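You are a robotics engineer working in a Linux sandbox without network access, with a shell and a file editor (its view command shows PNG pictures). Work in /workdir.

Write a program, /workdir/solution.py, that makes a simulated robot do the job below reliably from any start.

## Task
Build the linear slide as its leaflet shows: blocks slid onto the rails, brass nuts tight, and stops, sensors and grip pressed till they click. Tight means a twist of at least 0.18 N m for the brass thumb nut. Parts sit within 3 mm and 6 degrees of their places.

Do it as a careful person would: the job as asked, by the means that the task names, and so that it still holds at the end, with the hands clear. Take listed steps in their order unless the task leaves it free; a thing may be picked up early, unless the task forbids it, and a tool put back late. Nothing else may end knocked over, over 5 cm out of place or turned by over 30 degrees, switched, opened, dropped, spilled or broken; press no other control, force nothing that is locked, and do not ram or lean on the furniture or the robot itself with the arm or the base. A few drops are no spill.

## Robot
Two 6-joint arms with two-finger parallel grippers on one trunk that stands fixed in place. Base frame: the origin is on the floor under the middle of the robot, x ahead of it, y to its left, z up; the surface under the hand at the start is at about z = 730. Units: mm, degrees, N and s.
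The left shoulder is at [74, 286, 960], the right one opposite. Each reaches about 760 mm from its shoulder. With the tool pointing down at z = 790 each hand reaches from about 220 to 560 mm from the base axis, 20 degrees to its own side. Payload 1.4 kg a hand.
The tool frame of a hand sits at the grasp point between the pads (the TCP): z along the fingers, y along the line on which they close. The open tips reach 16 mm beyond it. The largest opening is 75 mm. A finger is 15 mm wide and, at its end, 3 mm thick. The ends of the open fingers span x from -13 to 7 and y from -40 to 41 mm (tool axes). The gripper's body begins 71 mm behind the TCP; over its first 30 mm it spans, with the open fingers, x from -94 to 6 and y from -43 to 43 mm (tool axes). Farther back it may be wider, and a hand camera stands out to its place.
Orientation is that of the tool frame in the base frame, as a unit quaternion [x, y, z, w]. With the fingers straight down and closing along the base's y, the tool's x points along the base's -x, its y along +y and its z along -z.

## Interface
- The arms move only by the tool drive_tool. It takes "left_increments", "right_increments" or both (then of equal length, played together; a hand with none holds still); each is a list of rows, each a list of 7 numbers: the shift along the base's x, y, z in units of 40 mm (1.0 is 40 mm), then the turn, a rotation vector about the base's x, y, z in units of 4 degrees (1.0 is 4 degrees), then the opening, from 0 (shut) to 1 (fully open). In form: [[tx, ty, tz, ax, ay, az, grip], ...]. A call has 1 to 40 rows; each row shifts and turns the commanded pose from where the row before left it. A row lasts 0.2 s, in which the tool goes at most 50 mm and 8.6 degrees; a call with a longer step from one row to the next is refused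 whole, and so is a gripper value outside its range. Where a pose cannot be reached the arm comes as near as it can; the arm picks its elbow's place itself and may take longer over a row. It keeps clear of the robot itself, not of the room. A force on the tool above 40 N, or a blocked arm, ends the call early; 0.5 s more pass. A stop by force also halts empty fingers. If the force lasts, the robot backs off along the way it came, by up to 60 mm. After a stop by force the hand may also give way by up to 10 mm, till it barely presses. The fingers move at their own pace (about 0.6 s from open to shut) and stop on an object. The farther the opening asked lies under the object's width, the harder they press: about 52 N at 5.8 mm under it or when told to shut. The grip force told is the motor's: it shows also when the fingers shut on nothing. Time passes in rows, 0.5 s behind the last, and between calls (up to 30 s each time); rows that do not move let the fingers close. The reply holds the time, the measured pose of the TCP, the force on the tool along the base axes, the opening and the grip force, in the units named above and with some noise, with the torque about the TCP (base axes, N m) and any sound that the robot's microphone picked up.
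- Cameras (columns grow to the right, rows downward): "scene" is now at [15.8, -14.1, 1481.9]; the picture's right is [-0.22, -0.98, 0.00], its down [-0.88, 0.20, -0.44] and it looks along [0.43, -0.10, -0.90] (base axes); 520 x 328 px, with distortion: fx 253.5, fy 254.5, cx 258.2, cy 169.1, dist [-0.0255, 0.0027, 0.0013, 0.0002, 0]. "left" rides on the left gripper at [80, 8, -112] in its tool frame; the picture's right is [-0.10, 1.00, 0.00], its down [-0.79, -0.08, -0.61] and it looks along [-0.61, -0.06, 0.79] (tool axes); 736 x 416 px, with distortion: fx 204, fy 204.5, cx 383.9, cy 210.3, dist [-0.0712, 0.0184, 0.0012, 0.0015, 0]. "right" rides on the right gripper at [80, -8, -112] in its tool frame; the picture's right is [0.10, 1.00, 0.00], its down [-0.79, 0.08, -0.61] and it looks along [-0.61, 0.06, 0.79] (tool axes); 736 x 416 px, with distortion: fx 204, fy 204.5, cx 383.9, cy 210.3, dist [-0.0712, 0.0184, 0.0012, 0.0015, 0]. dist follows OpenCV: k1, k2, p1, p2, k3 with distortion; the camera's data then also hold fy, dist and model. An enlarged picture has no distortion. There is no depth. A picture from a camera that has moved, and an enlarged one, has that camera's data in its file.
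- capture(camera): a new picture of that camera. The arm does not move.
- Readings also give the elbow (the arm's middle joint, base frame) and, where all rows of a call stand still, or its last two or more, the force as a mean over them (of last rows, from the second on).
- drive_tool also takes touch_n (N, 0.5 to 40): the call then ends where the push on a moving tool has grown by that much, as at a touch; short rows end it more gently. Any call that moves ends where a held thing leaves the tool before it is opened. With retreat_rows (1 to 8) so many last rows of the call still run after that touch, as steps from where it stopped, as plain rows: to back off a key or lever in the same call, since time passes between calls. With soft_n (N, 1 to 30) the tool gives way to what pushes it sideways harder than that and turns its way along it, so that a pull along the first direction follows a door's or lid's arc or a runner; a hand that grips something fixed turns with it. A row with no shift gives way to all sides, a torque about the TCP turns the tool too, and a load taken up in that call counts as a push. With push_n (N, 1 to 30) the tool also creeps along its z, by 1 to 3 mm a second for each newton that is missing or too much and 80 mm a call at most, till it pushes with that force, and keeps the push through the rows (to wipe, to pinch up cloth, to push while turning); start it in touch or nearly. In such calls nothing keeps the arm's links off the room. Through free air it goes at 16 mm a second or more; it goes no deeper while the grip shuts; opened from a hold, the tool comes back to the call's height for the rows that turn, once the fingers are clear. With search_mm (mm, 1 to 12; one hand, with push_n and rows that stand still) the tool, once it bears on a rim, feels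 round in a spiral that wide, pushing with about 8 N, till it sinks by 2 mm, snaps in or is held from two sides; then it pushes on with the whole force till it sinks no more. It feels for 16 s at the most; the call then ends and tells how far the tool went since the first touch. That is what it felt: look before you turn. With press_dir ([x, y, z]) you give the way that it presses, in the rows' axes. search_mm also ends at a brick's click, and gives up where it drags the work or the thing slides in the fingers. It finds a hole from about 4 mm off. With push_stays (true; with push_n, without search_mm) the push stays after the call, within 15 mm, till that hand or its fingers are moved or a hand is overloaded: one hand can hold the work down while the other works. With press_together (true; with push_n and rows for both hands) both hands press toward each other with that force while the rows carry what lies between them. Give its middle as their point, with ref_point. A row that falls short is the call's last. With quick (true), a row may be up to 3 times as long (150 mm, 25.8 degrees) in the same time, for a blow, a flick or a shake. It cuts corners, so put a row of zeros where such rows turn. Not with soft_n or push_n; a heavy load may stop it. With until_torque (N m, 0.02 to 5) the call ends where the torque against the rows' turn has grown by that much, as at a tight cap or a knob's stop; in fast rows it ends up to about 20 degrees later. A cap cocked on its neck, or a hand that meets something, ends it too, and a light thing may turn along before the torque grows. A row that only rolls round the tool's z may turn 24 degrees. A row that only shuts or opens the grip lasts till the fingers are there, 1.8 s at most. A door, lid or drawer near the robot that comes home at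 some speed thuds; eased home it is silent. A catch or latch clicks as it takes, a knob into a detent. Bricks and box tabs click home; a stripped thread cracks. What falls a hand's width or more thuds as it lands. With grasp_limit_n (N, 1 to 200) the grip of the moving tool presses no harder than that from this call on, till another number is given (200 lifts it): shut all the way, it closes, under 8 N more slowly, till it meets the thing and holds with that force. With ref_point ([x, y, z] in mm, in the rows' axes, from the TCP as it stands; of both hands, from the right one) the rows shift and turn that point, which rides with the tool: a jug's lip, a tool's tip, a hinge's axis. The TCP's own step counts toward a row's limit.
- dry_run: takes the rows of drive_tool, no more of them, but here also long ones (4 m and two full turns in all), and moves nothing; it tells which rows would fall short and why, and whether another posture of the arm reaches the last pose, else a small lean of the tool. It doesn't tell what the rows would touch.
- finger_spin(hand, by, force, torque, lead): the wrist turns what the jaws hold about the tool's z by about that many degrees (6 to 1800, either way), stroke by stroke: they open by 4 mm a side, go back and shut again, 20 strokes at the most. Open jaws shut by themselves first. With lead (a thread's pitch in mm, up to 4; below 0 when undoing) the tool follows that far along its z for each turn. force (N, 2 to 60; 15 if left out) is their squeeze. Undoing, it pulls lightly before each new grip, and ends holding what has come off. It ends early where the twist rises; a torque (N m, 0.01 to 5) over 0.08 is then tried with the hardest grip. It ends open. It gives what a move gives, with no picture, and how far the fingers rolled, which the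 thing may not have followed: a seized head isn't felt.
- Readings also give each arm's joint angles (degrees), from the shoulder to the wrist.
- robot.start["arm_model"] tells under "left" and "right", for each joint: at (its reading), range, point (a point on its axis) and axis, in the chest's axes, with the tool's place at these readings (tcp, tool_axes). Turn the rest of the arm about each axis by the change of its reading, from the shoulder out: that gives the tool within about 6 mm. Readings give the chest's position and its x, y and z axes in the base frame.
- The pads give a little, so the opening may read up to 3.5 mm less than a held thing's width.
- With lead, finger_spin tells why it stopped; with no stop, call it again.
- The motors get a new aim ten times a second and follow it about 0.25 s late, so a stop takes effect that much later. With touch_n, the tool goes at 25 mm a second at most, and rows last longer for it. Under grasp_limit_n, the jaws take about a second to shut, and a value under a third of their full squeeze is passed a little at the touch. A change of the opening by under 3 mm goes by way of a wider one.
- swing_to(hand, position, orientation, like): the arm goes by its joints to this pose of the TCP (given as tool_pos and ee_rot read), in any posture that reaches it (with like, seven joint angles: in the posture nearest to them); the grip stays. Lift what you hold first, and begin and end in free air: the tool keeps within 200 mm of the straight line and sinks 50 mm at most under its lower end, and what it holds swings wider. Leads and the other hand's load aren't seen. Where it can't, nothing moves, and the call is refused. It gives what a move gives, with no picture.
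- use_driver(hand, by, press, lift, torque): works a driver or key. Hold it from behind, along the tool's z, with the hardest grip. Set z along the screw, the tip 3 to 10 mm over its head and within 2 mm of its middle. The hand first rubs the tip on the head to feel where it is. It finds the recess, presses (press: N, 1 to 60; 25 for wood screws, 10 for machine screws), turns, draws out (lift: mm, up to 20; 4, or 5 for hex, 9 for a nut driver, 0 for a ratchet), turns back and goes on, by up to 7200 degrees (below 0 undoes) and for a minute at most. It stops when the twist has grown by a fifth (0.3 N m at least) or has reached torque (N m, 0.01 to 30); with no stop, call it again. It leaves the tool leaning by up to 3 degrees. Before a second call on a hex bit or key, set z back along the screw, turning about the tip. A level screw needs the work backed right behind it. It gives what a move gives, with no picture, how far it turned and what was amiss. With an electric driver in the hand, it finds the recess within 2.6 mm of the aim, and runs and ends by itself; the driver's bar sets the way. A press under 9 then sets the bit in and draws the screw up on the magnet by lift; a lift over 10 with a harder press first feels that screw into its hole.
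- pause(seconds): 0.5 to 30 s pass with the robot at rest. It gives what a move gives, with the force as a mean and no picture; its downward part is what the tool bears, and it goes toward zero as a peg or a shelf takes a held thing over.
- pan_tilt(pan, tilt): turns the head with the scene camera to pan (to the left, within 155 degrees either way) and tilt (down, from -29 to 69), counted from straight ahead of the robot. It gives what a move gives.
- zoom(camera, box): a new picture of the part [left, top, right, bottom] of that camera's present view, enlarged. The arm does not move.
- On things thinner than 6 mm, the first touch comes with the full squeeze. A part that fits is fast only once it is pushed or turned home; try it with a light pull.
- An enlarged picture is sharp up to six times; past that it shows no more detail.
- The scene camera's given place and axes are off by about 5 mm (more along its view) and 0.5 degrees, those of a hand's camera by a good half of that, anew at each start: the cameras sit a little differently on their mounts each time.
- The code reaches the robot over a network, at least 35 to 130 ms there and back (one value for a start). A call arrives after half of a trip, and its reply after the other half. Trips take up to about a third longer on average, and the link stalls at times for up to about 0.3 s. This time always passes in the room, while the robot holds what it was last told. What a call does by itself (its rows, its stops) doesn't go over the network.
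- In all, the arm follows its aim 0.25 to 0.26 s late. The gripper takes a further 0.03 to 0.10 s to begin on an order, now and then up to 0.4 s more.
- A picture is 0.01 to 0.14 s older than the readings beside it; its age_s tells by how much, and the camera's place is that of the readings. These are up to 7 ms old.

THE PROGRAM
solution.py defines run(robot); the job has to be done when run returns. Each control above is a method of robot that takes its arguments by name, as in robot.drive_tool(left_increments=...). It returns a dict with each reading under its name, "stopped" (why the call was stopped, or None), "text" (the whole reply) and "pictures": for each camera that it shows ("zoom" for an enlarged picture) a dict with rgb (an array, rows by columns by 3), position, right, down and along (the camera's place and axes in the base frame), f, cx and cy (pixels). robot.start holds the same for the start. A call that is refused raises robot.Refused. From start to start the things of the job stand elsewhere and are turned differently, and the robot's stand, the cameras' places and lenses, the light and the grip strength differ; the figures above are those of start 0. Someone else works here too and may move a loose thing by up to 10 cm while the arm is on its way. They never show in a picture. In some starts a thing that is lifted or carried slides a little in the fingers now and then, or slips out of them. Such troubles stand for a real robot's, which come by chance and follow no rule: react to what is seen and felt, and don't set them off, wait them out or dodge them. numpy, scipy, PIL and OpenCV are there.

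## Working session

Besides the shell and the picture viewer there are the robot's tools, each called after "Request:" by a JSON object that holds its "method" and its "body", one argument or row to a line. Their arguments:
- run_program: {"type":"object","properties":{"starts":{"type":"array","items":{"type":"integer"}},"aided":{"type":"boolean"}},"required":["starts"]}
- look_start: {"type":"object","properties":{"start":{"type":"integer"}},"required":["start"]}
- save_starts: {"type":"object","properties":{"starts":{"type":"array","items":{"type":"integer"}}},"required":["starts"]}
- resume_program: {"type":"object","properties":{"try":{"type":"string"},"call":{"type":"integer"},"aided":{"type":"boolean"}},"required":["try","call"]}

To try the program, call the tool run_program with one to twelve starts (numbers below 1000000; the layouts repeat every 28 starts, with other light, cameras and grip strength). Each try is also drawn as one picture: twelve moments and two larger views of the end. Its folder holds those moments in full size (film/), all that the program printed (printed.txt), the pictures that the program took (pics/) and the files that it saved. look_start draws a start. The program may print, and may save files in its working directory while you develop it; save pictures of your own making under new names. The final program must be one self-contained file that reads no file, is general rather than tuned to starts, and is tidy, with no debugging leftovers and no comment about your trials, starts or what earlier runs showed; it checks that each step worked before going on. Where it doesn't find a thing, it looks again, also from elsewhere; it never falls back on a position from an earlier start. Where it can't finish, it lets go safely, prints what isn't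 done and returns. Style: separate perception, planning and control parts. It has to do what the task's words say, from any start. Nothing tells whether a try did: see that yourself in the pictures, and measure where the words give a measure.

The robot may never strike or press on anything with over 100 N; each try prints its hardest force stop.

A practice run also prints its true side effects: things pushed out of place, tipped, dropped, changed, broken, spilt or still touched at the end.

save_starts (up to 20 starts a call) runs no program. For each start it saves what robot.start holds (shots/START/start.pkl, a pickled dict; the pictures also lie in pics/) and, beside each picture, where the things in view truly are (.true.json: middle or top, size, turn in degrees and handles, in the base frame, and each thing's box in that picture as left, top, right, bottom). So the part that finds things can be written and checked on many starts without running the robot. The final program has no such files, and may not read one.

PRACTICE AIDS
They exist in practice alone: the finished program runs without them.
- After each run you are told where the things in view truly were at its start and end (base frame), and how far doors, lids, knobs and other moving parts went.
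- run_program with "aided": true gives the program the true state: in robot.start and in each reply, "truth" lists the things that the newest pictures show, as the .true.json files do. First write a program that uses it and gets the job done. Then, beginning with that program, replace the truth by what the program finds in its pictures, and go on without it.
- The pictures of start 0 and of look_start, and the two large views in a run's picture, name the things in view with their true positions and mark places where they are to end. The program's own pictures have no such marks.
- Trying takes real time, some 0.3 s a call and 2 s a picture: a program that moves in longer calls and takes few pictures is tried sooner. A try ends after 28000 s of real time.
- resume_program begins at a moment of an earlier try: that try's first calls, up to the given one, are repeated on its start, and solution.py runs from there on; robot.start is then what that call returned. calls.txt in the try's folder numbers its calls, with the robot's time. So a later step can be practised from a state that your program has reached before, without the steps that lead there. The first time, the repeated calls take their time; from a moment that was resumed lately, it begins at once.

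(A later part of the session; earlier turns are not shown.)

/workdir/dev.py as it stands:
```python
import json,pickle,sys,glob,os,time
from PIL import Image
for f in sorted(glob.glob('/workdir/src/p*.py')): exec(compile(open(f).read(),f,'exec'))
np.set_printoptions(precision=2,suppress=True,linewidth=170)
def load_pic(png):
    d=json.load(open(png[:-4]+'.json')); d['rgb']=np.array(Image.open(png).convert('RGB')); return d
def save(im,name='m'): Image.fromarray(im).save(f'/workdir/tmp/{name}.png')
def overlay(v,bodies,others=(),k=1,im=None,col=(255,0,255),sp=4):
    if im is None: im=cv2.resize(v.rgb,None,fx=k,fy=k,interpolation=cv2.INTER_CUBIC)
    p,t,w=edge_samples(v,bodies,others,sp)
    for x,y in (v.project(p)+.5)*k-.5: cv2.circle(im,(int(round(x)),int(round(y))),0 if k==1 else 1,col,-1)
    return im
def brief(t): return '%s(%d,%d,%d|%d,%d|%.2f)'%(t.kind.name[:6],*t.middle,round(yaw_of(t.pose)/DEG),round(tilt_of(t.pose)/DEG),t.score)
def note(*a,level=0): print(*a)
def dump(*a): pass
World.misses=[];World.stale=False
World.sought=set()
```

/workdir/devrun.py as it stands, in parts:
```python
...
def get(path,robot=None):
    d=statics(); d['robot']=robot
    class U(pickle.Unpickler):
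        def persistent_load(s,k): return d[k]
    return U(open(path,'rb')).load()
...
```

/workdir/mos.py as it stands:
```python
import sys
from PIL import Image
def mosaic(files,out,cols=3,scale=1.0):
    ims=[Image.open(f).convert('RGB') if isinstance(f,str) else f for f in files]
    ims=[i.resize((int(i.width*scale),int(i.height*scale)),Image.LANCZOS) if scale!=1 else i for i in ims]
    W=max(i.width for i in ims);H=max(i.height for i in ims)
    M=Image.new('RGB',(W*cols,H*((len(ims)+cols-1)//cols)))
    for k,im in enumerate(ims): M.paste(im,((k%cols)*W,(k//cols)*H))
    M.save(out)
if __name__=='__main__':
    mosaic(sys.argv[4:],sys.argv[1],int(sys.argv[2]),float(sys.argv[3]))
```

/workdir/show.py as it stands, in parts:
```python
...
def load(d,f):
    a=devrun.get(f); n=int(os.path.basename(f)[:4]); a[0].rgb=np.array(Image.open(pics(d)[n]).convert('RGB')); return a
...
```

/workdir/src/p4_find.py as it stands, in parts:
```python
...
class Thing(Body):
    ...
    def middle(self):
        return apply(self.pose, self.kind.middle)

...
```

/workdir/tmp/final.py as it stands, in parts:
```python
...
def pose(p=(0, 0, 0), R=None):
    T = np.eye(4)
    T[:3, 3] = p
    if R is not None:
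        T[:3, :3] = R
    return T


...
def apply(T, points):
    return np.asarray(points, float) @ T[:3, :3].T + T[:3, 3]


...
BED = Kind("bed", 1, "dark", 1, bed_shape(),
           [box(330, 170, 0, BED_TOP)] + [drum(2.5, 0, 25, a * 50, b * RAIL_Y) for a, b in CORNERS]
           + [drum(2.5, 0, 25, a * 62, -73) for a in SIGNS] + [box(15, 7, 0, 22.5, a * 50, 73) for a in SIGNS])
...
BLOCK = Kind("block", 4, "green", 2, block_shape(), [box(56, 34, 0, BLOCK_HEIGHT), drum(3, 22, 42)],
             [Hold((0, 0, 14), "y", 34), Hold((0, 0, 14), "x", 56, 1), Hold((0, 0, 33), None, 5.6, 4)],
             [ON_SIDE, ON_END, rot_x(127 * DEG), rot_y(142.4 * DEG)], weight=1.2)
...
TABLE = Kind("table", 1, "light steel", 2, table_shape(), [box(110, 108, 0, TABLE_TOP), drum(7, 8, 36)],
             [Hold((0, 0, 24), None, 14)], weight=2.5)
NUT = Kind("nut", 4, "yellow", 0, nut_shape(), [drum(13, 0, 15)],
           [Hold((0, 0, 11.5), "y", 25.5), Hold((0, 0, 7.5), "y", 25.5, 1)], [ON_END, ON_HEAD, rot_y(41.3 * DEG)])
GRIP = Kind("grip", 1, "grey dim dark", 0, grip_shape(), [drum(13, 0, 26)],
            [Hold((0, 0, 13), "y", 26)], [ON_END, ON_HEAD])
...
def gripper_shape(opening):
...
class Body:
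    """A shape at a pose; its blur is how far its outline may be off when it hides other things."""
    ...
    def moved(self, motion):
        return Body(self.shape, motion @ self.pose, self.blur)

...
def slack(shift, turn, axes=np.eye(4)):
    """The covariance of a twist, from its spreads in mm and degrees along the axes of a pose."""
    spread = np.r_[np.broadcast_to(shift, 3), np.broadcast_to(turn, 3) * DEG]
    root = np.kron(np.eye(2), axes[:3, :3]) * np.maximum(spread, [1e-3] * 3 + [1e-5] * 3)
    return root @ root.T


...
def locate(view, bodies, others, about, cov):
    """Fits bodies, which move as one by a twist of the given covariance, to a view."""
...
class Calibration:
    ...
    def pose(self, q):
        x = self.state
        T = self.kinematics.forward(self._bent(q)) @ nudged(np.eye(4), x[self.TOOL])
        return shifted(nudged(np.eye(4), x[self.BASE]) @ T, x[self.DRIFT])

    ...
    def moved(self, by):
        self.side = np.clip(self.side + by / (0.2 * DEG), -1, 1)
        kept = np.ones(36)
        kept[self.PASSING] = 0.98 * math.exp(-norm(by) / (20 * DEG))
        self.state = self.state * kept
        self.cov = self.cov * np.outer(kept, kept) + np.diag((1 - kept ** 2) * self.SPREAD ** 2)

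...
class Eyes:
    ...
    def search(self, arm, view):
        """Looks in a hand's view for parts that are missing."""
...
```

```bash
cd /workdir && sed -n 1,260p src/p8_skills.py; cat show.py; cat sol_dev.py
```

```text
# ---------------------------------------------------------------------------------------------------
# Control: handling parts
# ---------------------------------------------------------------------------------------------------

NUT_OPENING = 36.0
# This much of a nut's way down is left to be turned by feel.
LAST_TURN = 130 * DEG


def skew_of(offs):
    """The turn about the upright that squares a carriage whose blocks stand so far off their places."""
    return np.mean(offs[1] - offs[0]) / (2 * RAIL_Y)


class Hands:
    """The skills of the two arms. One arm works at a time while the other is parked."""

    def __init__(self, robot, world, eyes, ears):
        self.world, self.eyes, self.ears = world, eyes, ears
        self.arms = [Arm(robot, hand, ears) for hand in HANDS]
        self.planner, self.working = Planner(world, self.arms), self.arms[0]

    def park(self, arm):
        goal = pose((200, arm.side * 550, 1000), tool_rotation(arm.side * 30 * DEG))
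        if apart(arm.pose, goal) > 60:
            arm.follow(self.planner.route(arm, goal, arm.width), pace=45, free=False)

    def travel(self, arm, goal, opening=None):
        if arm is not self.working:
            self.park(self.working)
            self.working = arm
            arm.aim_anew()
        if opening is not None and arm.trunk_gaps(goal[None], arm.width)[0] < 40:
            arm.set_fingers(opening)
        arm.follow(self.planner.route(arm, goal, opening or 0), pace=28 if arm.held else 42, opening=opening)
        arm.aim_anew()

    def lift_off(self, arm, part):
        arm.glide(raised(arm.pose, max(part.top + 12 - apply(arm.pose, TIP)[2], 12)), free=False)

    def pick(self, leg):
        arm, part = leg.arm, leg.part
        part.pose = leg.start
        opening = self.planner.opening(arm, part.pose @ leg.grasp, leg.hold.width, part)
        rise = part.top - apply(part.pose @ leg.grasp, TIP)[2] + 6
        self.travel(arm, raised(part.pose @ leg.grasp, rise + 24), opening)
        for height, across, level in ((rise, 1.8, 4), (0, 1.0, 1.5)):
            blind = height == 0 and self.eyes.screened(arm, part)
            if not (blind or self.eyes.spot(arm, part)) or apart(part.pose, leg.start) > 12:
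                raise Lost(part, "is not where it was seen")
            arm.settle(arm.skirting(raised(part.pose @ leg.grasp, height), astride=True), across, level)
        if not self.eyes.screened(arm, part) and self.eyes.spot(arm, part):
            arm.settle(arm.skirting(part.pose @ leg.grasp, astride=True), 1.0, 1.8)
        arm.set_fingers(0)
        note(" closed", arm.width, leg.hold.width)  # dev
        if not max(leg.hold.width - (20 if leg.hold.rough else 5), 1.5) < arm.width < leg.hold.width + 2.5:
            arm.set_fingers(opening)
            self.lift_off(arm, part)
            raise Lost(part, "was not caught between the fingers")
        planned = inv(leg.grasp)
        offset = twist_between(pose(PINCH), inv(arm.pose) @ part.pose @ leg.grasp @ pose(PINCH))
        arm.held, arm.in_hand = part, motion_about(PINCH, offset * (1, 0, 1, 0, 1, 0)) @ planned
        arm.taken_from = part.pose
        self.world.misses.clear()
        if part.kind is BLOCK and any(part.distance(apply(rail.pose, rail.shape.corners)).min() < 0
                                      for rail in self.world.fitted(RAIL)):
            x = self.world.along(part)
            arm.glide(shifted(arm.pose, self.world.bed.pose[:3, 0] * (math.copysign(ENTRY_X + 6, x) - x)), free=False)
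        elif self.world.ground(part.middle) == MAT_Z and self.planner.way_out(part).any():
            note("WAYOUT", self.planner.way_out(part))  # dev
            arm.glide(shifted(arm.pose, self.planner.way_out(part) + UP), pace=6.0, free=False)
        arm.glide(raised(arm.pose, 28), free=False)

    def let_go(self, arm):
        part, arm.held = arm.held, None
        arm.set_fingers(self.planner.opening(arm, arm.pose, arm.width + 1, part))
        if abs(arm.pose[2, 1]) > 0.6:
            arm.glide(shifted(arm.pose, -DRAW_OUT * unit(arm.pose[:3, 2] * (1, 1, 0))), pace=6.0, free=False)
        self.lift_off(arm, part)

    def offer(self, arm, mouth, bearings, fine=True):
        """Holds the part just over the pose that mouth() gives, so that it will sink right onto it."""
        part = arm.held

        def over(height):
            way = arm.sinking_way(arm.in_hand[:3, 3])
            return shifted(mouth(), way * height / way[2]) @ inv(arm.in_hand)

        def look():
            view = self.eyes.look(arm, mouth()[:3, 3], 90 + part.kind.size * 0.6)
            if not (bearings(arm, view) & self.eyes.see_held(arm, view)):
                view = self.eyes.look(arm)
                bearings(arm, view)
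                self.eyes.see_held(arm, view)

        high = raised(mouth() @ inv(arm.in_hand), 20)
        if apart(arm.pose, high) < 25 and norm(twist_between(arm.pose, high)[3:]) < 20 * DEG:
            arm.glide(high, free=False)
        else:
            self.travel(arm, high)
        look()
        arm.glide(over(6))
        if not fine:
            return
        look()
        reach, looked = part.kind.size * 0.3 * bool(part.kind.folds), 0
        for attempt in range(18):
            at = arm.in_hand[:3, 3]
            way, miss = arm.sinking_way(at), twist_between(part.pose, mouth())
            height, across = -miss[2], norm(miss[:3] - way * miss[2] / way[2])
            note(" offer", miss[:3], miss[3:] / DEG, "across %.2f" % across)  # dev
            if across > 6 or norm(miss[3:5]) * max(part.kind.size, 80) > 4.5:
                arm.glide(over(8), free=False)
            elif not 1.5 < height < 9:
                arm.trim(arm.shoulder_step(height - 4.5))
            elif across + abs(miss[5]) * reach > 0.45 + reach / 200 + attempt / 25:
                arm.trim(arm.wrist_step(miss, at, way, reach > 0))
            elif attempt > looked + 2:
                looked = attempt + 1
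                look()
            else:
                break

    def set_down(self, arm, at, fine=False):
        """Puts the held part down on the level ground under a pose."""
        part = arm.held
        at = raised(at, self.world.ground(at[:3, 3]) - apply(at, part.shape.corners)[:, 2].min())
        self.offer(arm, lambda: at, self.eyes.see_slide, fine)
        arm.dip(part.pose[2, 3] - at[2, 3] + 2)
        note(" down", twist_between(at, part.pose)[:3])  # dev
        self.let_go(arm)
        part.pose = settled(part, self.world)

    def insert(self, arm, seat, depth, bearings):
        """Lowers the held part by depth onto its pins or into its hole; seat() gives the pose in which it ends."""
        part, allowance, rim = arm.held, np.zeros(3), depth - 1.5

        def left():
            return part.pose[2, 3] - seat()[2, 3]

        def look():
            view = self.eyes.look(arm, part.pose[:3, 3], 90 + part.kind.size * 0.6)
            bearings(arm, view)
            self.eyes.see_held(arm, view)
            return twist_between(seat(), part.pose)

        for _ in range(5):
            self.offer(arm, lambda: shifted(seat(), depth * UP + allowance), bearings)
            self.ears.await_click()
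            arm.dip(left() - depth + 5)
            if left() > rim:
                arm.dip(8)
            caught = left() > rim
            landing = (look() if caught else twist_between(seat(), part.pose))[:3] - depth * UP
            sight = (part.pose - arm.pose @ arm.mount)[:3, 3]
            note(" landed" if caught else " entered", landing + depth * UP)  # dev
            for aside in ((0, 0), (0, 0), (-1.6, 0), (0, 1.3), (0, -1.3), (1.6, 0)):
                if left() < rim:
                    break
                note(" rub", twist_between(raised(seat(), depth), part.pose)[:3] @ rot_z(heading_of(arm.pose)), aside)  # dev
                miss = twist_between(part.pose, shifted(seat(), rot_z(heading_of(arm.pose))[:, :2] @ aside))
                arm.trim(arm.wrist_step(miss, arm.in_hand[:3, 3], UP, bool(part.kind.folds)), loaded=True)
            if 0 < left() < rim:
                arm.glide(raised(arm.pose, -left() - 1), pace=6.0, free=False)
            if part.kind is NUT:
                self.turn(arm, part, arm.pose, 0, required(self.planner.stroke(part, arm), "start the nut")[2], 3)
            for wiggle in (0, 2):
                note(" sunk", twist_between(seat(), part.pose)[:3], wiggle)  # dev
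                if self.ears.clicked or not 2 < left() < rim:
                    break
                arm.press(6, wiggle * DEG)
            miss = look()
            note(" in", miss[:3], miss[3:] / DEG)  # dev
            sunk = -4 < miss[2] < max(depth - 5, depth / 2)
            if self.ears.clicked or (sunk and norm(miss[:2]) < 4.5 and tilt_of(part.pose) < 0.15):
                return
            if caught or miss[2] > depth - 3:
                # The part came down on the rim or its chamfer, which tells its distance along the line of sight.
                landing -= sight * np.clip(landing[2] - np.clip(landing[2], -1, 0), -1.5, 0.7) / sight[2]
                allowance[:2] = np.clip(allowance[:2] - 0.6 * np.clip(landing[:2], -2, 2), -1.8, 1.8)
                rim = depth - 3.2
                note(" allowance", landing, allowance)  # dev
            arm.glide(raised(arm.pose, depth - miss[2] + 10), free=False)
        raise Lost(part, "does not go in")

    def stop_over(self, leg):
        """Leaves the held part where a leg ends that does not lead to its site."""
        if leg.role != "holder":
            self.set_down(leg.arm, leg.end)
            return
        holder = self.world.holder
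        hole = inv(holder.pose) @ leg.end
        self.insert(leg.arm, lambda: holder.pose @ hole, PIN_LENGTH, self.eyes.see_holder)
        self.let_go(leg.arm)
        leg.part.pose = holder.pose @ hole

    def click(self, arm):
        """Presses harder and harder until a click is heard."""
        for force in (10, 15, 20):
            if not self.ears.clicked:
                arm.press(force)
                note(" pressed", force, self.ears.clicked, apply(arm.pose, PINCH))  # dev

    def press_home(self, part, height):
        """Presses with the shut fingertips on a part that stands too high; tells whether it clicked."""
        top = np.r_[part.middle[:2], part.top + height]
        arm, tool = required(self.planner.toucher(top + 3 * UP, part), f"press on the {part.kind.name}")
        self.travel(arm, raised(tool, 18), 0)
        self.eyes.see_slide(arm, self.eyes.look(arm, top, 140))
        arm.settle(tool, 1.5, 2.5)
        self.ears.await_click()
        arm.dip(apply(arm.pose, TIP)[2] - top[2] + 1)
        self.click(arm)
        self.lift_off(arm, part)
        return self.ears.clicked

    def push(self, push, see, fine=False):
        """Pushes a part along with the fingertips; see(arm) looks where it is."""
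        arm, part, tip = push.arm, push.part, apply(push.tool, TIP)
        behind, goal, way = inv(part.pose) @ push.tool, part.middle + push.shift, unit(push.shift)
        self.travel(arm, raised(push.tool, part.top + 15 - tip[2]), push.opening)
        for height, across, level in ((part.shoulder + 5 - tip[2], 2, 4), (0, 1.5, 1.5)):
            if not (see(arm) or part.fitted):
                raise Lost(part, "is not where it was seen")
            arm.settle(raised(part.pose @ behind, height), across, level)

        def gap():
            """How far the fingers are from the part along the way; below 0 if they would be in it."""
            steps = np.arange(-100, 40, 0.5)
            level = raised(arm.pose, (part.pose @ behind - arm.pose)[2] @ (*TIP, 1))
            touch = part.gaps(np.array([shifted(level, way * step) for step in steps]), gripper_balls(round(arm.width)))
            return steps[np.argmax(touch < max(touch.min(), 0) + 0.01)]

        arm.shove(part.pose @ behind, way * (max(gap(), 0) + (goal - part.middle) @ way))
        part.pose = shifted(part.pose, -way * min(gap(), 0))
        note(" pushed", goal - part.middle, "tip z", apply(arm.pose, TIP)[2] - part.pose[2, 3])  # dev
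        for _ in range(12 if fine else 0):
            by = (goal - part.middle) @ way if see(arm) else 0
            if not 0.5 < by < 20:
                break
            by, before = by * 0.85, apply(arm.pose, TIP)
            arm.trim(arm.wrist_step(np.r_[way * by, 0, 0, 0], TIP, UP, False), loaded=True)
            part.pose = shifted(part.pose, way * max((apply(arm.pose, TIP) - before) @ way, 0))
        arm.glide(shifted(arm.pose, 6 * UP - 6 * way), free=False)
        self.lift_off(arm, part)
        if not (see(arm) or part.fitted):
            raise Lost(part, "did not go where it was pushed")

    def hover(self, point):
        """Brings the tips of an open hand to a point, to look from there; gives the arm."""
        arm, tool = required(self.planner.toucher(point, None, FULL_OPENING), "get a view from above")
        self.travel(arm, tool, FULL_OPENING)
        return arm

    def inspect_blocks(self):
        """Sees where all the blocks stand, from where the hand hides none of them."""
        middle = self.world.bed.middle
        arm = self.hover(middle + 120 * UP)
"""show.py run_dir call... : overlays of the fits at these calls"""
from dev import *
import devrun
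from mos import mosaic
@functools.lru_cache(None)
def pics(d):
    P=sorted((int(os.path.basename(p).split('_')[0]),p) for p in glob.glob(d+'/pics/*.png')); P=[p for n,p in P if n]
    C=[int(l.split()[0]) for l in open(d+'/calls.txt') if l.split()[3] in('zoom','capture')]
    return dict(zip(C[::-1],P[::-1]))
def load(d,f):
    a=devrun.get(f); n=int(os.path.basename(f)[:4]); a[0].rgb=np.array(Image.open(pics(d)[n]).convert('RGB')); return a
if __name__=='__main__':
    d=glob.glob('runs/'+sys.argv[1])[0]; ims=[]
    for n in map(int,sys.argv[2:]):
        n=max(m for m in pics(d) if m<=n)
        im=np.array(Image.open(pics(d)[n]).convert('RGB')); im=(255*(im/255.)**.7).astype(np.uint8)
        for f in glob.glob(d+'/v/%04d_*.pkl'%n):
            a=load(d,f)
            if len(a)>2: overlay(a[0],a[1],a[2]+[Body(gripper_shape(round(a[4])),a[3])],im=im,col=(0,255,255) if 'held' in f else (255,255,0) if 'meas' in f else (255,0,255))
        cv2.putText(im,str(n),(5,18),0,.6,(255,255,255),2); ims.append(Image.fromarray(im))
    mosaic(ims,'tmp/m.png',2 if len(ims)>1 else 1)
import sys; sys.path.insert(0,'/workdir')
import dev,devrun,os,random,json
def again(p,r):
    job=devrun.get(p,r)
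    for a,b in zip(job.steps,dev.leaflet()):
        for s,t in zip(a.sites,b.sites): s.place,s.depth=t.place,t.depth
    if os.path.exists('/workdir/tmp/hook.py'):
        g={}; exec(open('/workdir/tmp/hook.py').read(),g); return g['hook'](job)
    job.run()
def drill(robot,odds):
    """practice only: opens the fingers in mid-carry, to exercise the recovery"""
    rng=random.Random(str(robot.start['left_tool_pos'])+str(robot.start['pictures']['scene']['f'])); pick=dev.Hands.pick; last=[None]
    def p(s,leg):
        pick(s,leg)
        if last[0] is None and rng.random()<odds.get(leg.part.kind.name,0): leg.arm.robot.drop=(rng.uniform(0.1,0.85),leg.arm.width); last[0]=1
        elif leg.role=='site': last[0]=None
    dev.Hands.pick=p
def run(robot):
    f='/workdir/tmp/resume.txt'
    if os.path.exists('/workdir/tmp/fast'):
        dev.Hands.run_down=dev.Hands.slacken=dev.Hands.tighten=lambda s,nut:None
    if os.path.exists('/workdir/tmp/drill'): drill(robot,json.load(open('/workdir/tmp/drill')))
    if robot.start['time']>0 and os.path.exists(f):
        p=open(f).read().strip(); devrun.go(robot,lambda r:again(p,r),int(p[-8:-4]))
    else: devrun.go(robot,dev.run)
```

```bash
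cd /workdir && ./P show.py 053_start156 6 158 18 24 29 48
```

```text
(no output)
```

View /workdir/tmp/m.png

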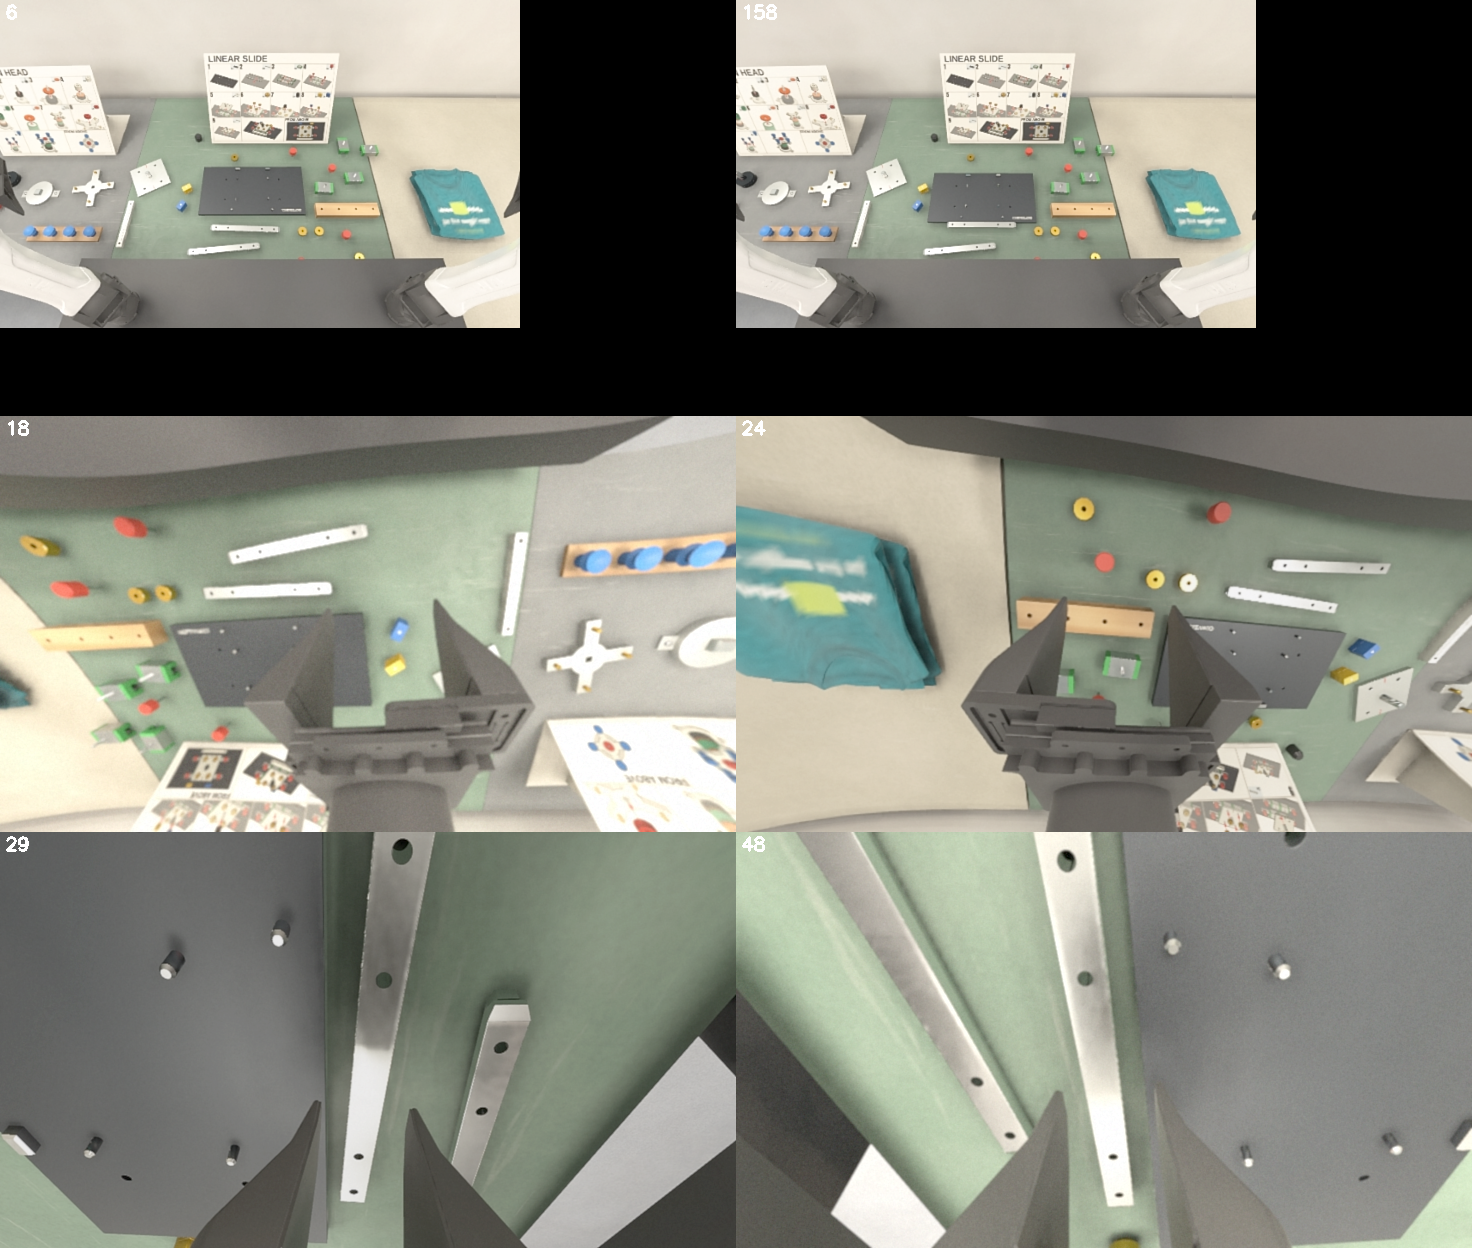

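```bash
cd /workdir; sed -n 365,410p src/p8_skills.py; grep -n "class Trouble" -A28 src/p0_head.py; grep -n "def settle" -A40 src/p5_arm.py; grep -n "stale" src/*.py; grep -n "^BED\|^HOLDER" src/p2_kinds.py; grep -n "class View" -A22 src/p3_view.py; grep -n "def good" -A4 src/p3_view.py; grep -n "def moved" -A4 src/*.py; grep -n "^def locate" -A48 src/p3_view.py
```

```text
            arm.set_fingers(0, grasp_limit_n=200)
            angle, twist = 0.0, most
            while angle < sweep - 6 * DEG and most < TWIST_AIM and (most < TWIST_LEAST or twist > most - 0.04):
                step = (12 if twist < 0.14 else 5) * DEG
                self.turn(arm, nut, nut.pose @ grasp, angle, angle + step)
                angle, twist = angle + step, arm.twist() * (arm.width > 22)
                most = max(most, twist)
                note(" turned %.0f twist %.2f" % (angle / DEG, twist), arm.width, apply(arm.pose, PINCH) - nut.pose[:3, 3], arm.robot.last[arm.hand + "_grip_force"])  # dev
            arm.set_fingers(NUT_OPENING)
            if most > TWIST_LEAST:
                break
            self.turn(arm, nut, nut.pose @ grasp, angle, 0)
        self.lift_off(arm, nut)
        required(most > TWIST_LEAST, "tighten the nut")
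        nut.pose = raised(nut.pose, self.world.ground(nut.middle) - nut.pose[2, 3])

    def slacken(self, nut):
        """Undoes a nut by one stroke."""
        arm, grasp, sweep = self.reach_for(nut)
        angle = min(sweep, 100 * DEG)
        self.turn(arm, nut, raised(nut.pose @ grasp, 22), 0, angle)
        self.eyes.turn_left(arm, nut)
        arm.settle(turned(nut.pose @ grasp, -UP * angle, nut.middle), 1.2, 1.8)
        arm.set_fingers(0, grasp_limit_n=200)
        self.turn(arm, nut, nut.pose @ grasp, angle, 0)
        nut.pose = raised(nut.pose, PITCH * angle / (2 * math.pi))
        arm.set_fingers(NUT_OPENING)
        self.lift_off(arm, nut)

    def stand_clear(self):
        """After a trouble: lifts the hands from the work, and puts down what they hold."""
        for arm in self.arms:
            if arm.held is None and arm.opening < arm.width - 1.5:
                arm.set_fingers(arm.width + 7, grasp_limit_n=200)
            if apply(arm.pose, TIP)[2] < MAT_Z + 110:
                ahead = 30 if arm.trunk_gaps(arm.pose[None], arm.width)[0] < 20 else 0
                with contextlib.suppress(Stopped):
                    arm.glide(shifted(arm.pose, (ahead, 0, 40)), pace=20, free=False)
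            if arm.held is not None:
                self.set_down(arm, self.planner.resting_place(arm))
348:    def settle(self, goal, across, height, free=True):
349-        """Brings the pinch to a goal, first with the whole arm and then with the wrist, which moves more finely."""
350-        goal = self.skirting(goal)
351-        for _ in range(5):
352-            miss = twist_between(self.pose @ pose(PINCH), goal @ pose(PINCH))
353-            if abs(miss[2]) > height or norm(miss[:2]) > 6 or norm(miss[3:]) > 4 * DEG:
354-                self.glide(goal, free=free)
355-            elif norm(miss[:2]) > across or abs(miss[5]) > 1.5 * DEG:
356-                self.trim(self.wrist_step(miss, PINCH, UP, True), loaded=not free)
357-            else:
358-                break
359-        note(" settle", twist_between(self.pose @ pose(PINCH), goal @ pose(PINCH))[:3], _)  # dev
360-        required(apart(self.pose, goal) < 9, f"bring the {self.hand} hand to its place")
src/p4_find.py:63:    """What is known of the room. It is stale once there is a sign that things have moved."""
src/p4_find.py:68:        self.stale = False
src/p6_eyes.py:69:        world.parts, world.stale = world.fitted(), False
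src/p6_eyes.py:243:            self.world.stale = True
src/p9_job.py:187:                before, world.stale = part.pose, bool(hands.planner.in_the_way(part, push.shift))
src/p9_job.py:329:                if self.world.stale:
src/p9_job.py:336:                self.world.stale |= isinstance(trouble, Stopped)
5:BED_TOP, RAIL_Y, RAIL_HEIGHT, BLOCK_X, BLOCK_HEIGHT, TABLE_TOP, STOP_X = 14.0, 36.0, 14.0, 28.2, 22.0, 8.0, 86.0
6:HOLDER_TOP, HOLDER_HOLES = 25.4, (-78.0, -26.0, 26.0, 78.0)
156:BED = Kind("bed", 1, "dark", 1, bed_shape(),
159:HOLDER = Kind("holder", 1, "wood", 2, holder_shape(), [box(190, 40, 0, HOLDER_TOP)])
7:class View:
8-    """A picture with its lens. Camera axes: x to the right, y down, z along the view."""
9-
10-    def __init__(self, picture):
11-        self.rgb = np.ascontiguousarray(picture["rgb"], np.uint8)
12-        self.height, self.width = self.rgb.shape[:2]
13-        self.focal = np.array([picture["f"], picture.get("fy", picture["f"])], float)
14-        self.centre = np.array([picture["cx"], picture["cy"]], float)
15-        dist = picture.get("dist")
16-        self.dist = np.zeros(5) if dist is None else np.asarray(dist, float)
17-        u, _, vt = np.linalg.svd(np.column_stack([picture["right"], picture["down"], picture["along"]]))
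18-        self.told = pose(picture["position"], u @ vt)
19-        self.pose = self.told.copy()
20-        self._slopes = {}
21-
22-    def pixels(self, points):
23-        """Pixels of points given in the camera's frame."""
24-        xy = points[..., :2] / np.maximum(points[..., 2:], 1.0)
25-        if self.dist.any():
26-            k1, k2, p1, p2, k3 = self.dist
27-            x, y = xy[..., 0], xy[..., 1]
28-            r2 = np.minimum(x * x + y * y, 9.0)
29-            gain = 1 + r2 * (k1 + r2 * (k2 + r2 * k3))
165:    def good(self, support=0.6, count=25):
166-        return self.support >= support and self.count >= count
167-
168-
169-def align(view, samples, about, cov, twist, reaches):
src/p3_view.py:81:    def moved(self, motion):
src/p3_view.py-82-        return Body(self.shape, motion @ self.pose, self.blur)
src/p3_view.py-83-
src/p3_view.py-84-    def in_view(self, view):
src/p3_view.py-85-        local = apply(inv(view.pose) @ self.pose, self.shape.corners)
--
src/p5_arm.py:76:    def moved(self, by):
src/p5_arm.py-77-        self.side = np.clip(self.side + by / (0.2 * DEG), -1, 1)
src/p5_arm.py-78-        kept = np.ones(36)
src/p5_arm.py-79-        kept[self.PASSING] = 0.98 * math.exp(-norm(by) / (20 * DEG))
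src/p5_arm.py-80-        self.state = self.state * kept
239:def locate(view, bodies, others, about, cov):
240-    """Fits bodies, which move as one by a twist of the given covariance, to a view."""
241-    samples = edge_samples(view, bodies, others)
242-    if len(samples[0]) < 8:
243-        return Fit(about, np.zeros(6), cov)
244-    rates = pixel_rates(view, samples[0], about)
245-    mean = rates.mean(0)
246-    spread = mean @ cov @ mean.T + 0.3 * np.eye(2)
247-    gain = cov @ mean.T @ np.linalg.inv(spread)
248-    rest = math.sqrt(max(np.einsum("nij,jk,nik->", rates, cov - gain @ mean @ cov, rates) / len(rates), 0))
249-    reaches = [reach for reach in (16, 10, 6) if reach < 3 * rest] + [4, 2.5]
250-    best = None
251-    for shift in likely_shifts(view, samples, spread):
252-        fit = align(view, samples, about, cov, gain @ shift, reaches)
253-        if best is None or fit.support > best.support + 0.01:
254-            best = fit
255-        if best.support > 0.88:
256-            break
257-    if norm(mean @ best.twist) > 4:
258-        points, tangents, weights = edge_samples(view, [body.moved(best.motion) for body in bodies], others)
259-        if len(points) < 8:
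260-            return Fit(about, np.zeros(6), cov)
261-        samples = (apply(inv(best.motion), points), tangents @ best.motion[:3, :3], weights)
262-    return improved(view, samples, about, cov, align(view, samples, about, cov, best.twist, [2.5, 2]))
```

```bash
cd /workdir && cat L; cat devrun.py | head -70; cat > tmp/a.py <<'EOF'
import glob,re,collections
# per picture: best support of the bed fits, by the kind being brought
rows=collections.defaultdict(list)
for d in sorted(glob.glob('runs/050_start*')+glob.glob('runs/048_start*')+glob.glob('runs/047_start*')):
    f=d+'/log.txt' if glob.glob(d+'/log.txt') else d+'/printed.txt'
    kind=role=None; best={}; info={}; held=set()
    for l in open(f):
        m=re.search(r'SITE (\D+?) [\[(]',l)
        if m: kind=m.group(1)
        m=re.search(r'LEG .*(left|right) (\w+) cost',l)
        if m: role=m.group(2)
        if 'LEG aside' in l: role='aside'
        n=l.split()[0] if l.split() else None
        if ' held ' in l: held.add(n)
        m=re.search(r'see bed \d+ ([\d.]+) (\d+)',l)
        if m: best[n]=max(best.get(n,0),float(m.group(1))*(int(m.group(2))>=25)); info[n]=(kind,role)
    for n,s in best.items():
        if n in held and info[n][1]=='site': rows[info[n][0]].append((s,d[5:],n))
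for k,v in rows.items():
    v.sort(); print(k,len(v),'<.55:',sum(s<.55 for s,_,_ in v),'<.7:',sum(s<.7 for s,_,_ in v),'<.8:',sum(s<.8 for s,_,_ in v),v[:6])
EOF
python tmp/a.py
```

```text
#!/bin/bash
# L run from to [pattern]
f=$(ls -d runs/$1)/log.txt
grep '^0|' $f | awk -F'[| ]' -v a=$2 -v b=$3 '$2>=a && $2<=b' | cut -c3- | grep -E "${4:-.}" | sed -E 's/ +/ /g; s/\[ /[/g; s/ \]/]/g; s/([0-9]\.[0-9])[0-9]([] ])/\1\2/3g'
"""dev wrapper: logs to a file, numbers the calls, saves states and views"""
import dev,pickle,time,traceback,os,io
import numpy as np
from PIL import Image
class Tap:
    def __init__(s,robot,n0=0): s._r=robot; s.start=robot.start; s.Refused=robot.Refused; s.n=n0; s.t=0; s.last=None; s.drop=None
    def __getattr__(s,name):
        f=getattr(s._r,name)
        def g(**k):
            if s.n>2900: raise RuntimeError('too many calls')
            cutoff=None
            if s.drop and name=='drive_tool':
                key=next(x for x in k if x.endswith('increments')); rows=k[key]; i=min(int(s.drop[0]*len(rows)),len(rows)-3)
                k[key]=rows[:i]+[r[:6]+[(s.drop[1]+4)/75] for r in rows[i:i+3]]+[[0]*7]*3; s.drop=None; cutoff='the held thing left the tool'; dev.note('DROP',i,len(rows))
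            s.n+=1; r=f(**k)
            if cutoff: r['stopped']=cutoff
            s.t=r.get('time',s.t); s.last=r
            if 'truth' in r and r['truth']: s.truth=r['truth']
            if name not in('zoom','capture','dry_run'):
                extra=[l for l in r['text'].split('\n') if l and not l.startswith(('left_','right_','time','chest','head','truth'))]
                if extra: dev.note('   >',' / '.join(extra)[:300],level=2)
            return r
        return g
def fmt(a): return ' '.join('%.2f'%x if isinstance(x,float) else str(x) for x in a)
def statics():
    d={}
    for k in (dev.ROBOT,dev.BED,dev.HOLDER,*dev.PART_KINDS):
        d['k'+k.name]=k; d['s'+k.name]=k.shape
        for i,h in enumerate(k.holds): d['h%s%d'%(k.name,i)]=h
    return d
def put(obj,path):
    ids={id(v):k for k,v in statics().items()}
    class P(pickle.Pickler):
        def persistent_id(s,o): return 'robot' if isinstance(o,Tap) else ids.get(id(o))
    with open(path,'wb') as f: P(f).dump(obj)
def get(path,robot=None):
    d=statics(); d['robot']=robot
    class U(pickle.Unpickler):
        def persistent_load(s,k): return d[k]
    return U(open(path,'rb')).load()
def go(robot,main,n0=0):
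    tap=Tap(robot,n0); log=open('log.txt','w'); t0=time.time(); os.makedirs('v',exist_ok=True)
    fails=[]
    def note(*a,level=0):
        if a[0]=='TROUBLE' and ('could not find' in str(a[1]) or 'no way' in str(a[1])): fails.append(1)
        if len(fails)>3: fails.clear(); raise RuntimeError('hopeless')
        log.write('%d|%d %.0f %s\n'%(level,tap.n,tap.t,fmt(a))); log.flush()
    def dump(tag,*a):
        if tag=='state': put(a[0],'v/state%04d.pkl'%tap.n); return
        view=a[0]; keep=view._slopes,view.rgb; view._slopes={}
        if tag=='survey': Image.fromarray(view.rgb).save('v/survey%04d.png'%tap.n)
        view.rgb=None
        put(a,'v/%04d_%s.pkl'%(tap.n,tag)); view._slopes,view.rgb=keep
    dev.note,dev.dump=note,dump
    try: main(tap)
    except Exception: s=traceback.format_exc(); note(s); print(s[-700:])
    print('calls',tap.n,'sim %.0f real %.0f'%(tap.t,time.time()-t0))
rail 270 <.55: 0 <.7: 0 <.8: 0 [(0.85, '050_start174', '0|43'), (0.85, '050_start174', '0|48'), (0.86, '050_start144', '0|42'), (0.86, '050_start144', '0|44'), (0.86, '050_start174', '0|52'), (0.87, '048_start87', '0|95')]
block 378 <.55: 2 <.7: 2 <.8: 8 [(0, '048_start87', '0|293'), (0, '050_start152', '0|127'), (0.75, '047_start75', '0|319'), (0.76, '047_start75', '0|321'), (0.76, '047_start75', '0|339'), (0.78, '047_start71', '0|284')]
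stop 669 <.55: 2 <.7: 2 <.8: 11 [(0, '048_start76', '0|469'), (0, '048_start76', '0|470'), (0.74, '047_start72', '0|554'), (0.74, '047_start76', '0|388'), (0.76, '048_start90', '0|483'), (0.77, '047_start71', '0|504')]
table 121 <.55: 0 <.7: 0 <.8: 0 [(0.88, '047_start71', '0|550'), (0.88, '047_start82', '0|543'), (0.89, '047_start73', '0|525'), (0.89, '047_start73', '0|527'), (0.89, '047_start73', '0|532'), (0.89, '047_start82', '0|537')]
nut 664 <.55: 10 <.7: 10 <.8: 10 [(0, '050_start144', '0|1083'), (0, '050_start144', '0|1084'), (0, '050_start144', '0|1187'), (0, '050_start144', '0|1188'), (0, '050_start144', '0|861'), (0, '050_start144', '0|862')]
grip 130 <.55: 0 <.7: 0 <.8: 0 [(0.87, '047_start71', '0|730'), (0.87, '047_start72', '0|754'), (0.87, '047_start72', '0|758'), (0.87, '047_start72', '0|761'), (0.89, '047_start71', '0|724'), (0.89, '047_start71', '0|726')]
blue sensor 135 <.55: 0 <.7: 0 <.8: 0 [(0.84, '050_start145', '0|1234'), (0.84, '050_start152', '0|1348'), (0.86, '050_start145', '0|1230'), (0.87, '050_start152', '0|1341'), (0.88, '047_start81', '0|714'), (0.88, '050_start149', '0|1110')]
yellow sensor 138 <.55: 0 <.7: 0 <.8: 0 [(0.88, '050_start148', '0|1119'), (0.88, '050_start148', '0|1124'), (0.88, '050_start148', '0|1128'), (0.89, '047_start75', '0|760'), (0.89, '050_start174', '0|1671'), (0.89, '050_start174', '0|1673')]
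scale bar 122 <.55: 0 <.7: 0 <.8: 0 [(0.81, '050_start145', '0|1289'), (0.82, '047_start82', '0|812'), (0.82, '050_start152', '0|1440'), (0.85, '047_start73', '0|805'), (0.86, '047_start71', '0|839'), (0.86, '047_start79', '0|802')]
```

```bash
cd /workdir && cat > c41.py <<'EOF'
# support of the bed in close views: as it is, and believed to be elsewhere
from show import *
rng=np.random.default_rng(0); mode=sys.argv[1]; out=[]
import time; t0=time.time()
for d in sorted(glob.glob('runs/050_start*')):
    fs=sorted(glob.glob(d+'/v/*_see.pkl')); t1=time.time()
    pick=fs[2:14]+list(rng.permutation(fs[14:]))
    for f in pick:
        if time.time()-t1>3.5: break
        a=devrun.get(f); k=a[1][0].kind
        if mode=='bed' and k is BED: fixed=a[1]; rest=a[2]
        elif mode=='spot' and k is not BED and len(a[1])==1:
            fixed=[t for t in a[2] if t.kind is BED or (t.fitted and t.kind not in (BLOCK,TABLE,NUT,GRIP))]; rest=[t for t in a[2] if t not in fixed]+a[1]
            if k is TABLE and a[1][0].middle[2]>770: continue
        else: continue
        a=load(d,f); v=a[0]; rest=[Body(gripper_shape(round(a[4])),a[3],1.5)]+rest
        cov=slack(1.2,.35) if mode=='bed' else slack(3,.8)
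        f0=locate(v,fixed,rest,fixed[0].middle,cov)
        if f0.count<25: continue
        r,t=rng.uniform(20,100),rng.uniform(0,6.3); m=pose((r*math.cos(t),r*math.sin(t),0))
        f1=locate(v,[x.moved(m) for x in fixed],rest,apply(m,fixed[0].middle),cov)
        f2=locate(v,[x.moved(m) for x in fixed],rest,apply(m,fixed[0].middle),cov+slack((4,4,0),(0,0,2))) if mode=='bed' else f1
        out.append((f0.support,f0.count,f1.support,f1.count,f2.support,len(fixed),f[14:]))
print(mode,len(out)); out.sort()
print('true ',[(round(o[0],2),int(o[1]),o[-1]) for o in out[:16]])
out.sort(key=lambda o:-o[2]); print('moved',[(round(o[2],2),int(o[3]),round(o[4],2),o[5]) for o in out[:16]],np.percentile([o[2] for o in out],[10,50,90]),np.percentile([o[3] for o in out],[10,50,90]))
out.sort(key=lambda o:-o[4]); print('slack',[(round(o[2],2),int(o[3]),round(o[4],2),o[5]) for o in out[:12]])
EOF
(./P c41.py bed > tmp/o1.txt 2>&1 & ./P c41.py spot > tmp/o2.txt 2>&1; wait); cat tmp/o1.txt tmp/o2.txt | sed 's/np.float64//g'
```

```text
bed 248
true  [(0.79, 497, '144/v/0429_see.pkl'), (0.79, 485, '145/v/0281_see.pkl'), (0.83, 348, '150/v/0537_see.pkl'), (0.84, 648, '145/v/0265_see.pkl'), (0.84, 353, '174/v/0055_see.pkl'), (0.84, 463, '144/v/0209_see.pkl'), (0.85, 540, '174/v/0427_see.pkl'), (0.85, 378, '174/v/0043_see.pkl'), (0.85, 375, '174/v/0048_see.pkl'), (0.85, 486, '144/v/0204_see.pkl'), (0.85, 293, '174/v/0052_see.pkl'), (0.85, 633, '141/v/0142_see.pkl'), (0.86, 354, '141/v/0404_see.pkl'), (0.86, 595, '145/v/0256_see.pkl'), (0.86, 409, '144/v/0042_see.pkl'), (0.86, 392, '144/v/0044_see.pkl')]
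moved [(0.67, 324, 0.67, 1), (0.67, 304, 0.66, 1), (0.65, 307, 0.74, 1), (0.65, 565, 0.94, 2), (0.65, 602, 0.89, 3), (0.63, 517, 0.9, 3), (0.61, 355, 0.61, 3), (0.6, 499, 0.69, 3), (0.59, 683, 0.92, 3), (0.59, 661, 0.62, 3), (0.59, 169, 0.62, 3), (0.57, 589, 0.63, 3), (0.57, 640, 0.53, 3), (0.56, 246, 0.62, 3), (0.56, 239, 0.39, 1), (0.55, 545, 0.55, 3)] [0.04 0.19 0.47] [239.8  458.55 738.95]
slack [(0.18, 528, 0.97, 7), (0.26, 504, 0.96, 3), (0.18, 570, 0.96, 2), (0.65, 565, 0.94, 2), (0.0, 429, 0.94, 1), (0.59, 683, 0.92, 3), (0.23, 303, 0.92, 3), (0.2, 360, 0.91, 3), (0.63, 517, 0.9, 3), (0.65, 602, 0.89, 3), (0.2, 618, 0.87, 3), (0.03, 433, 0.86, 1)]
spot 278
true  [(0.59, 226, '150/v/0028_see.pkl'), (0.69, 146, '174/v/0755_see.pkl'), (0.7, 45, '174/v/0750_see.pkl'), (0.72, 132, '174/v/1153_see.pkl'), (0.72, 260, '143/v/0206_see.pkl'), (0.75, 85, '152/v/0210_see.pkl'), (0.75, 39, '140/v/0490_see.pkl'), (0.75, 44, '149/v/1164_see.pkl'), (0.75, 30, '142/v/1296_see.pkl'), (0.75, 44, '144/v/0141_see.pkl'), (0.76, 70, '144/v/0443_see.pkl'), (0.76, 141, '174/v/1156_see.pkl'), (0.77, 107, '174/v/0065_see.pkl'), (0.77, 45, '148/v/1056_see.pkl'), (0.78, 166, '174/v/0032_see.pkl'), (0.79, 31, '149/v/0455_see.pkl')]
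moved [(1.0, 89, 1.0, 7), (0.97, 43, 0.97, 7), (0.97, 67, 0.97, 7), (0.91, 73, 0.91, 4), (0.87, 30, 0.87, 6), (0.82, 107, 0.82, 7), (0.82, 32, 0.82, 7), (0.81, 33, 0.81, 4), (0.77, 59, 0.77, 7), (0.77, 48, 0.77, 7), (0.73, 38, 0.73, 7), (0.71, 111, 0.71, 3), (0.68, 142, 0.68, 2), (0.68, 86, 0.68, 4), (0.67, 45, 0.67, 9), (0.65, 131, 0.65, 7)] [0.   0.22 0.58] [  0.    91.2  275.15]
slack [(1.0, 89, 1.0, 7), (0.97, 43, 0.97, 7), (0.97, 67, 0.97, 7), (0.91, 73, 0.91, 4), (0.87, 30, 0.87, 6), (0.82, 107, 0.82, 7), (0.82, 32, 0.82, 7), (0.81, 33, 0.81, 4), (0.77, 59, 0.77, 7), (0.77, 48, 0.77, 7), (0.73, 38, 0.73, 7), (0.71, 111, 0.71, 3)]
```

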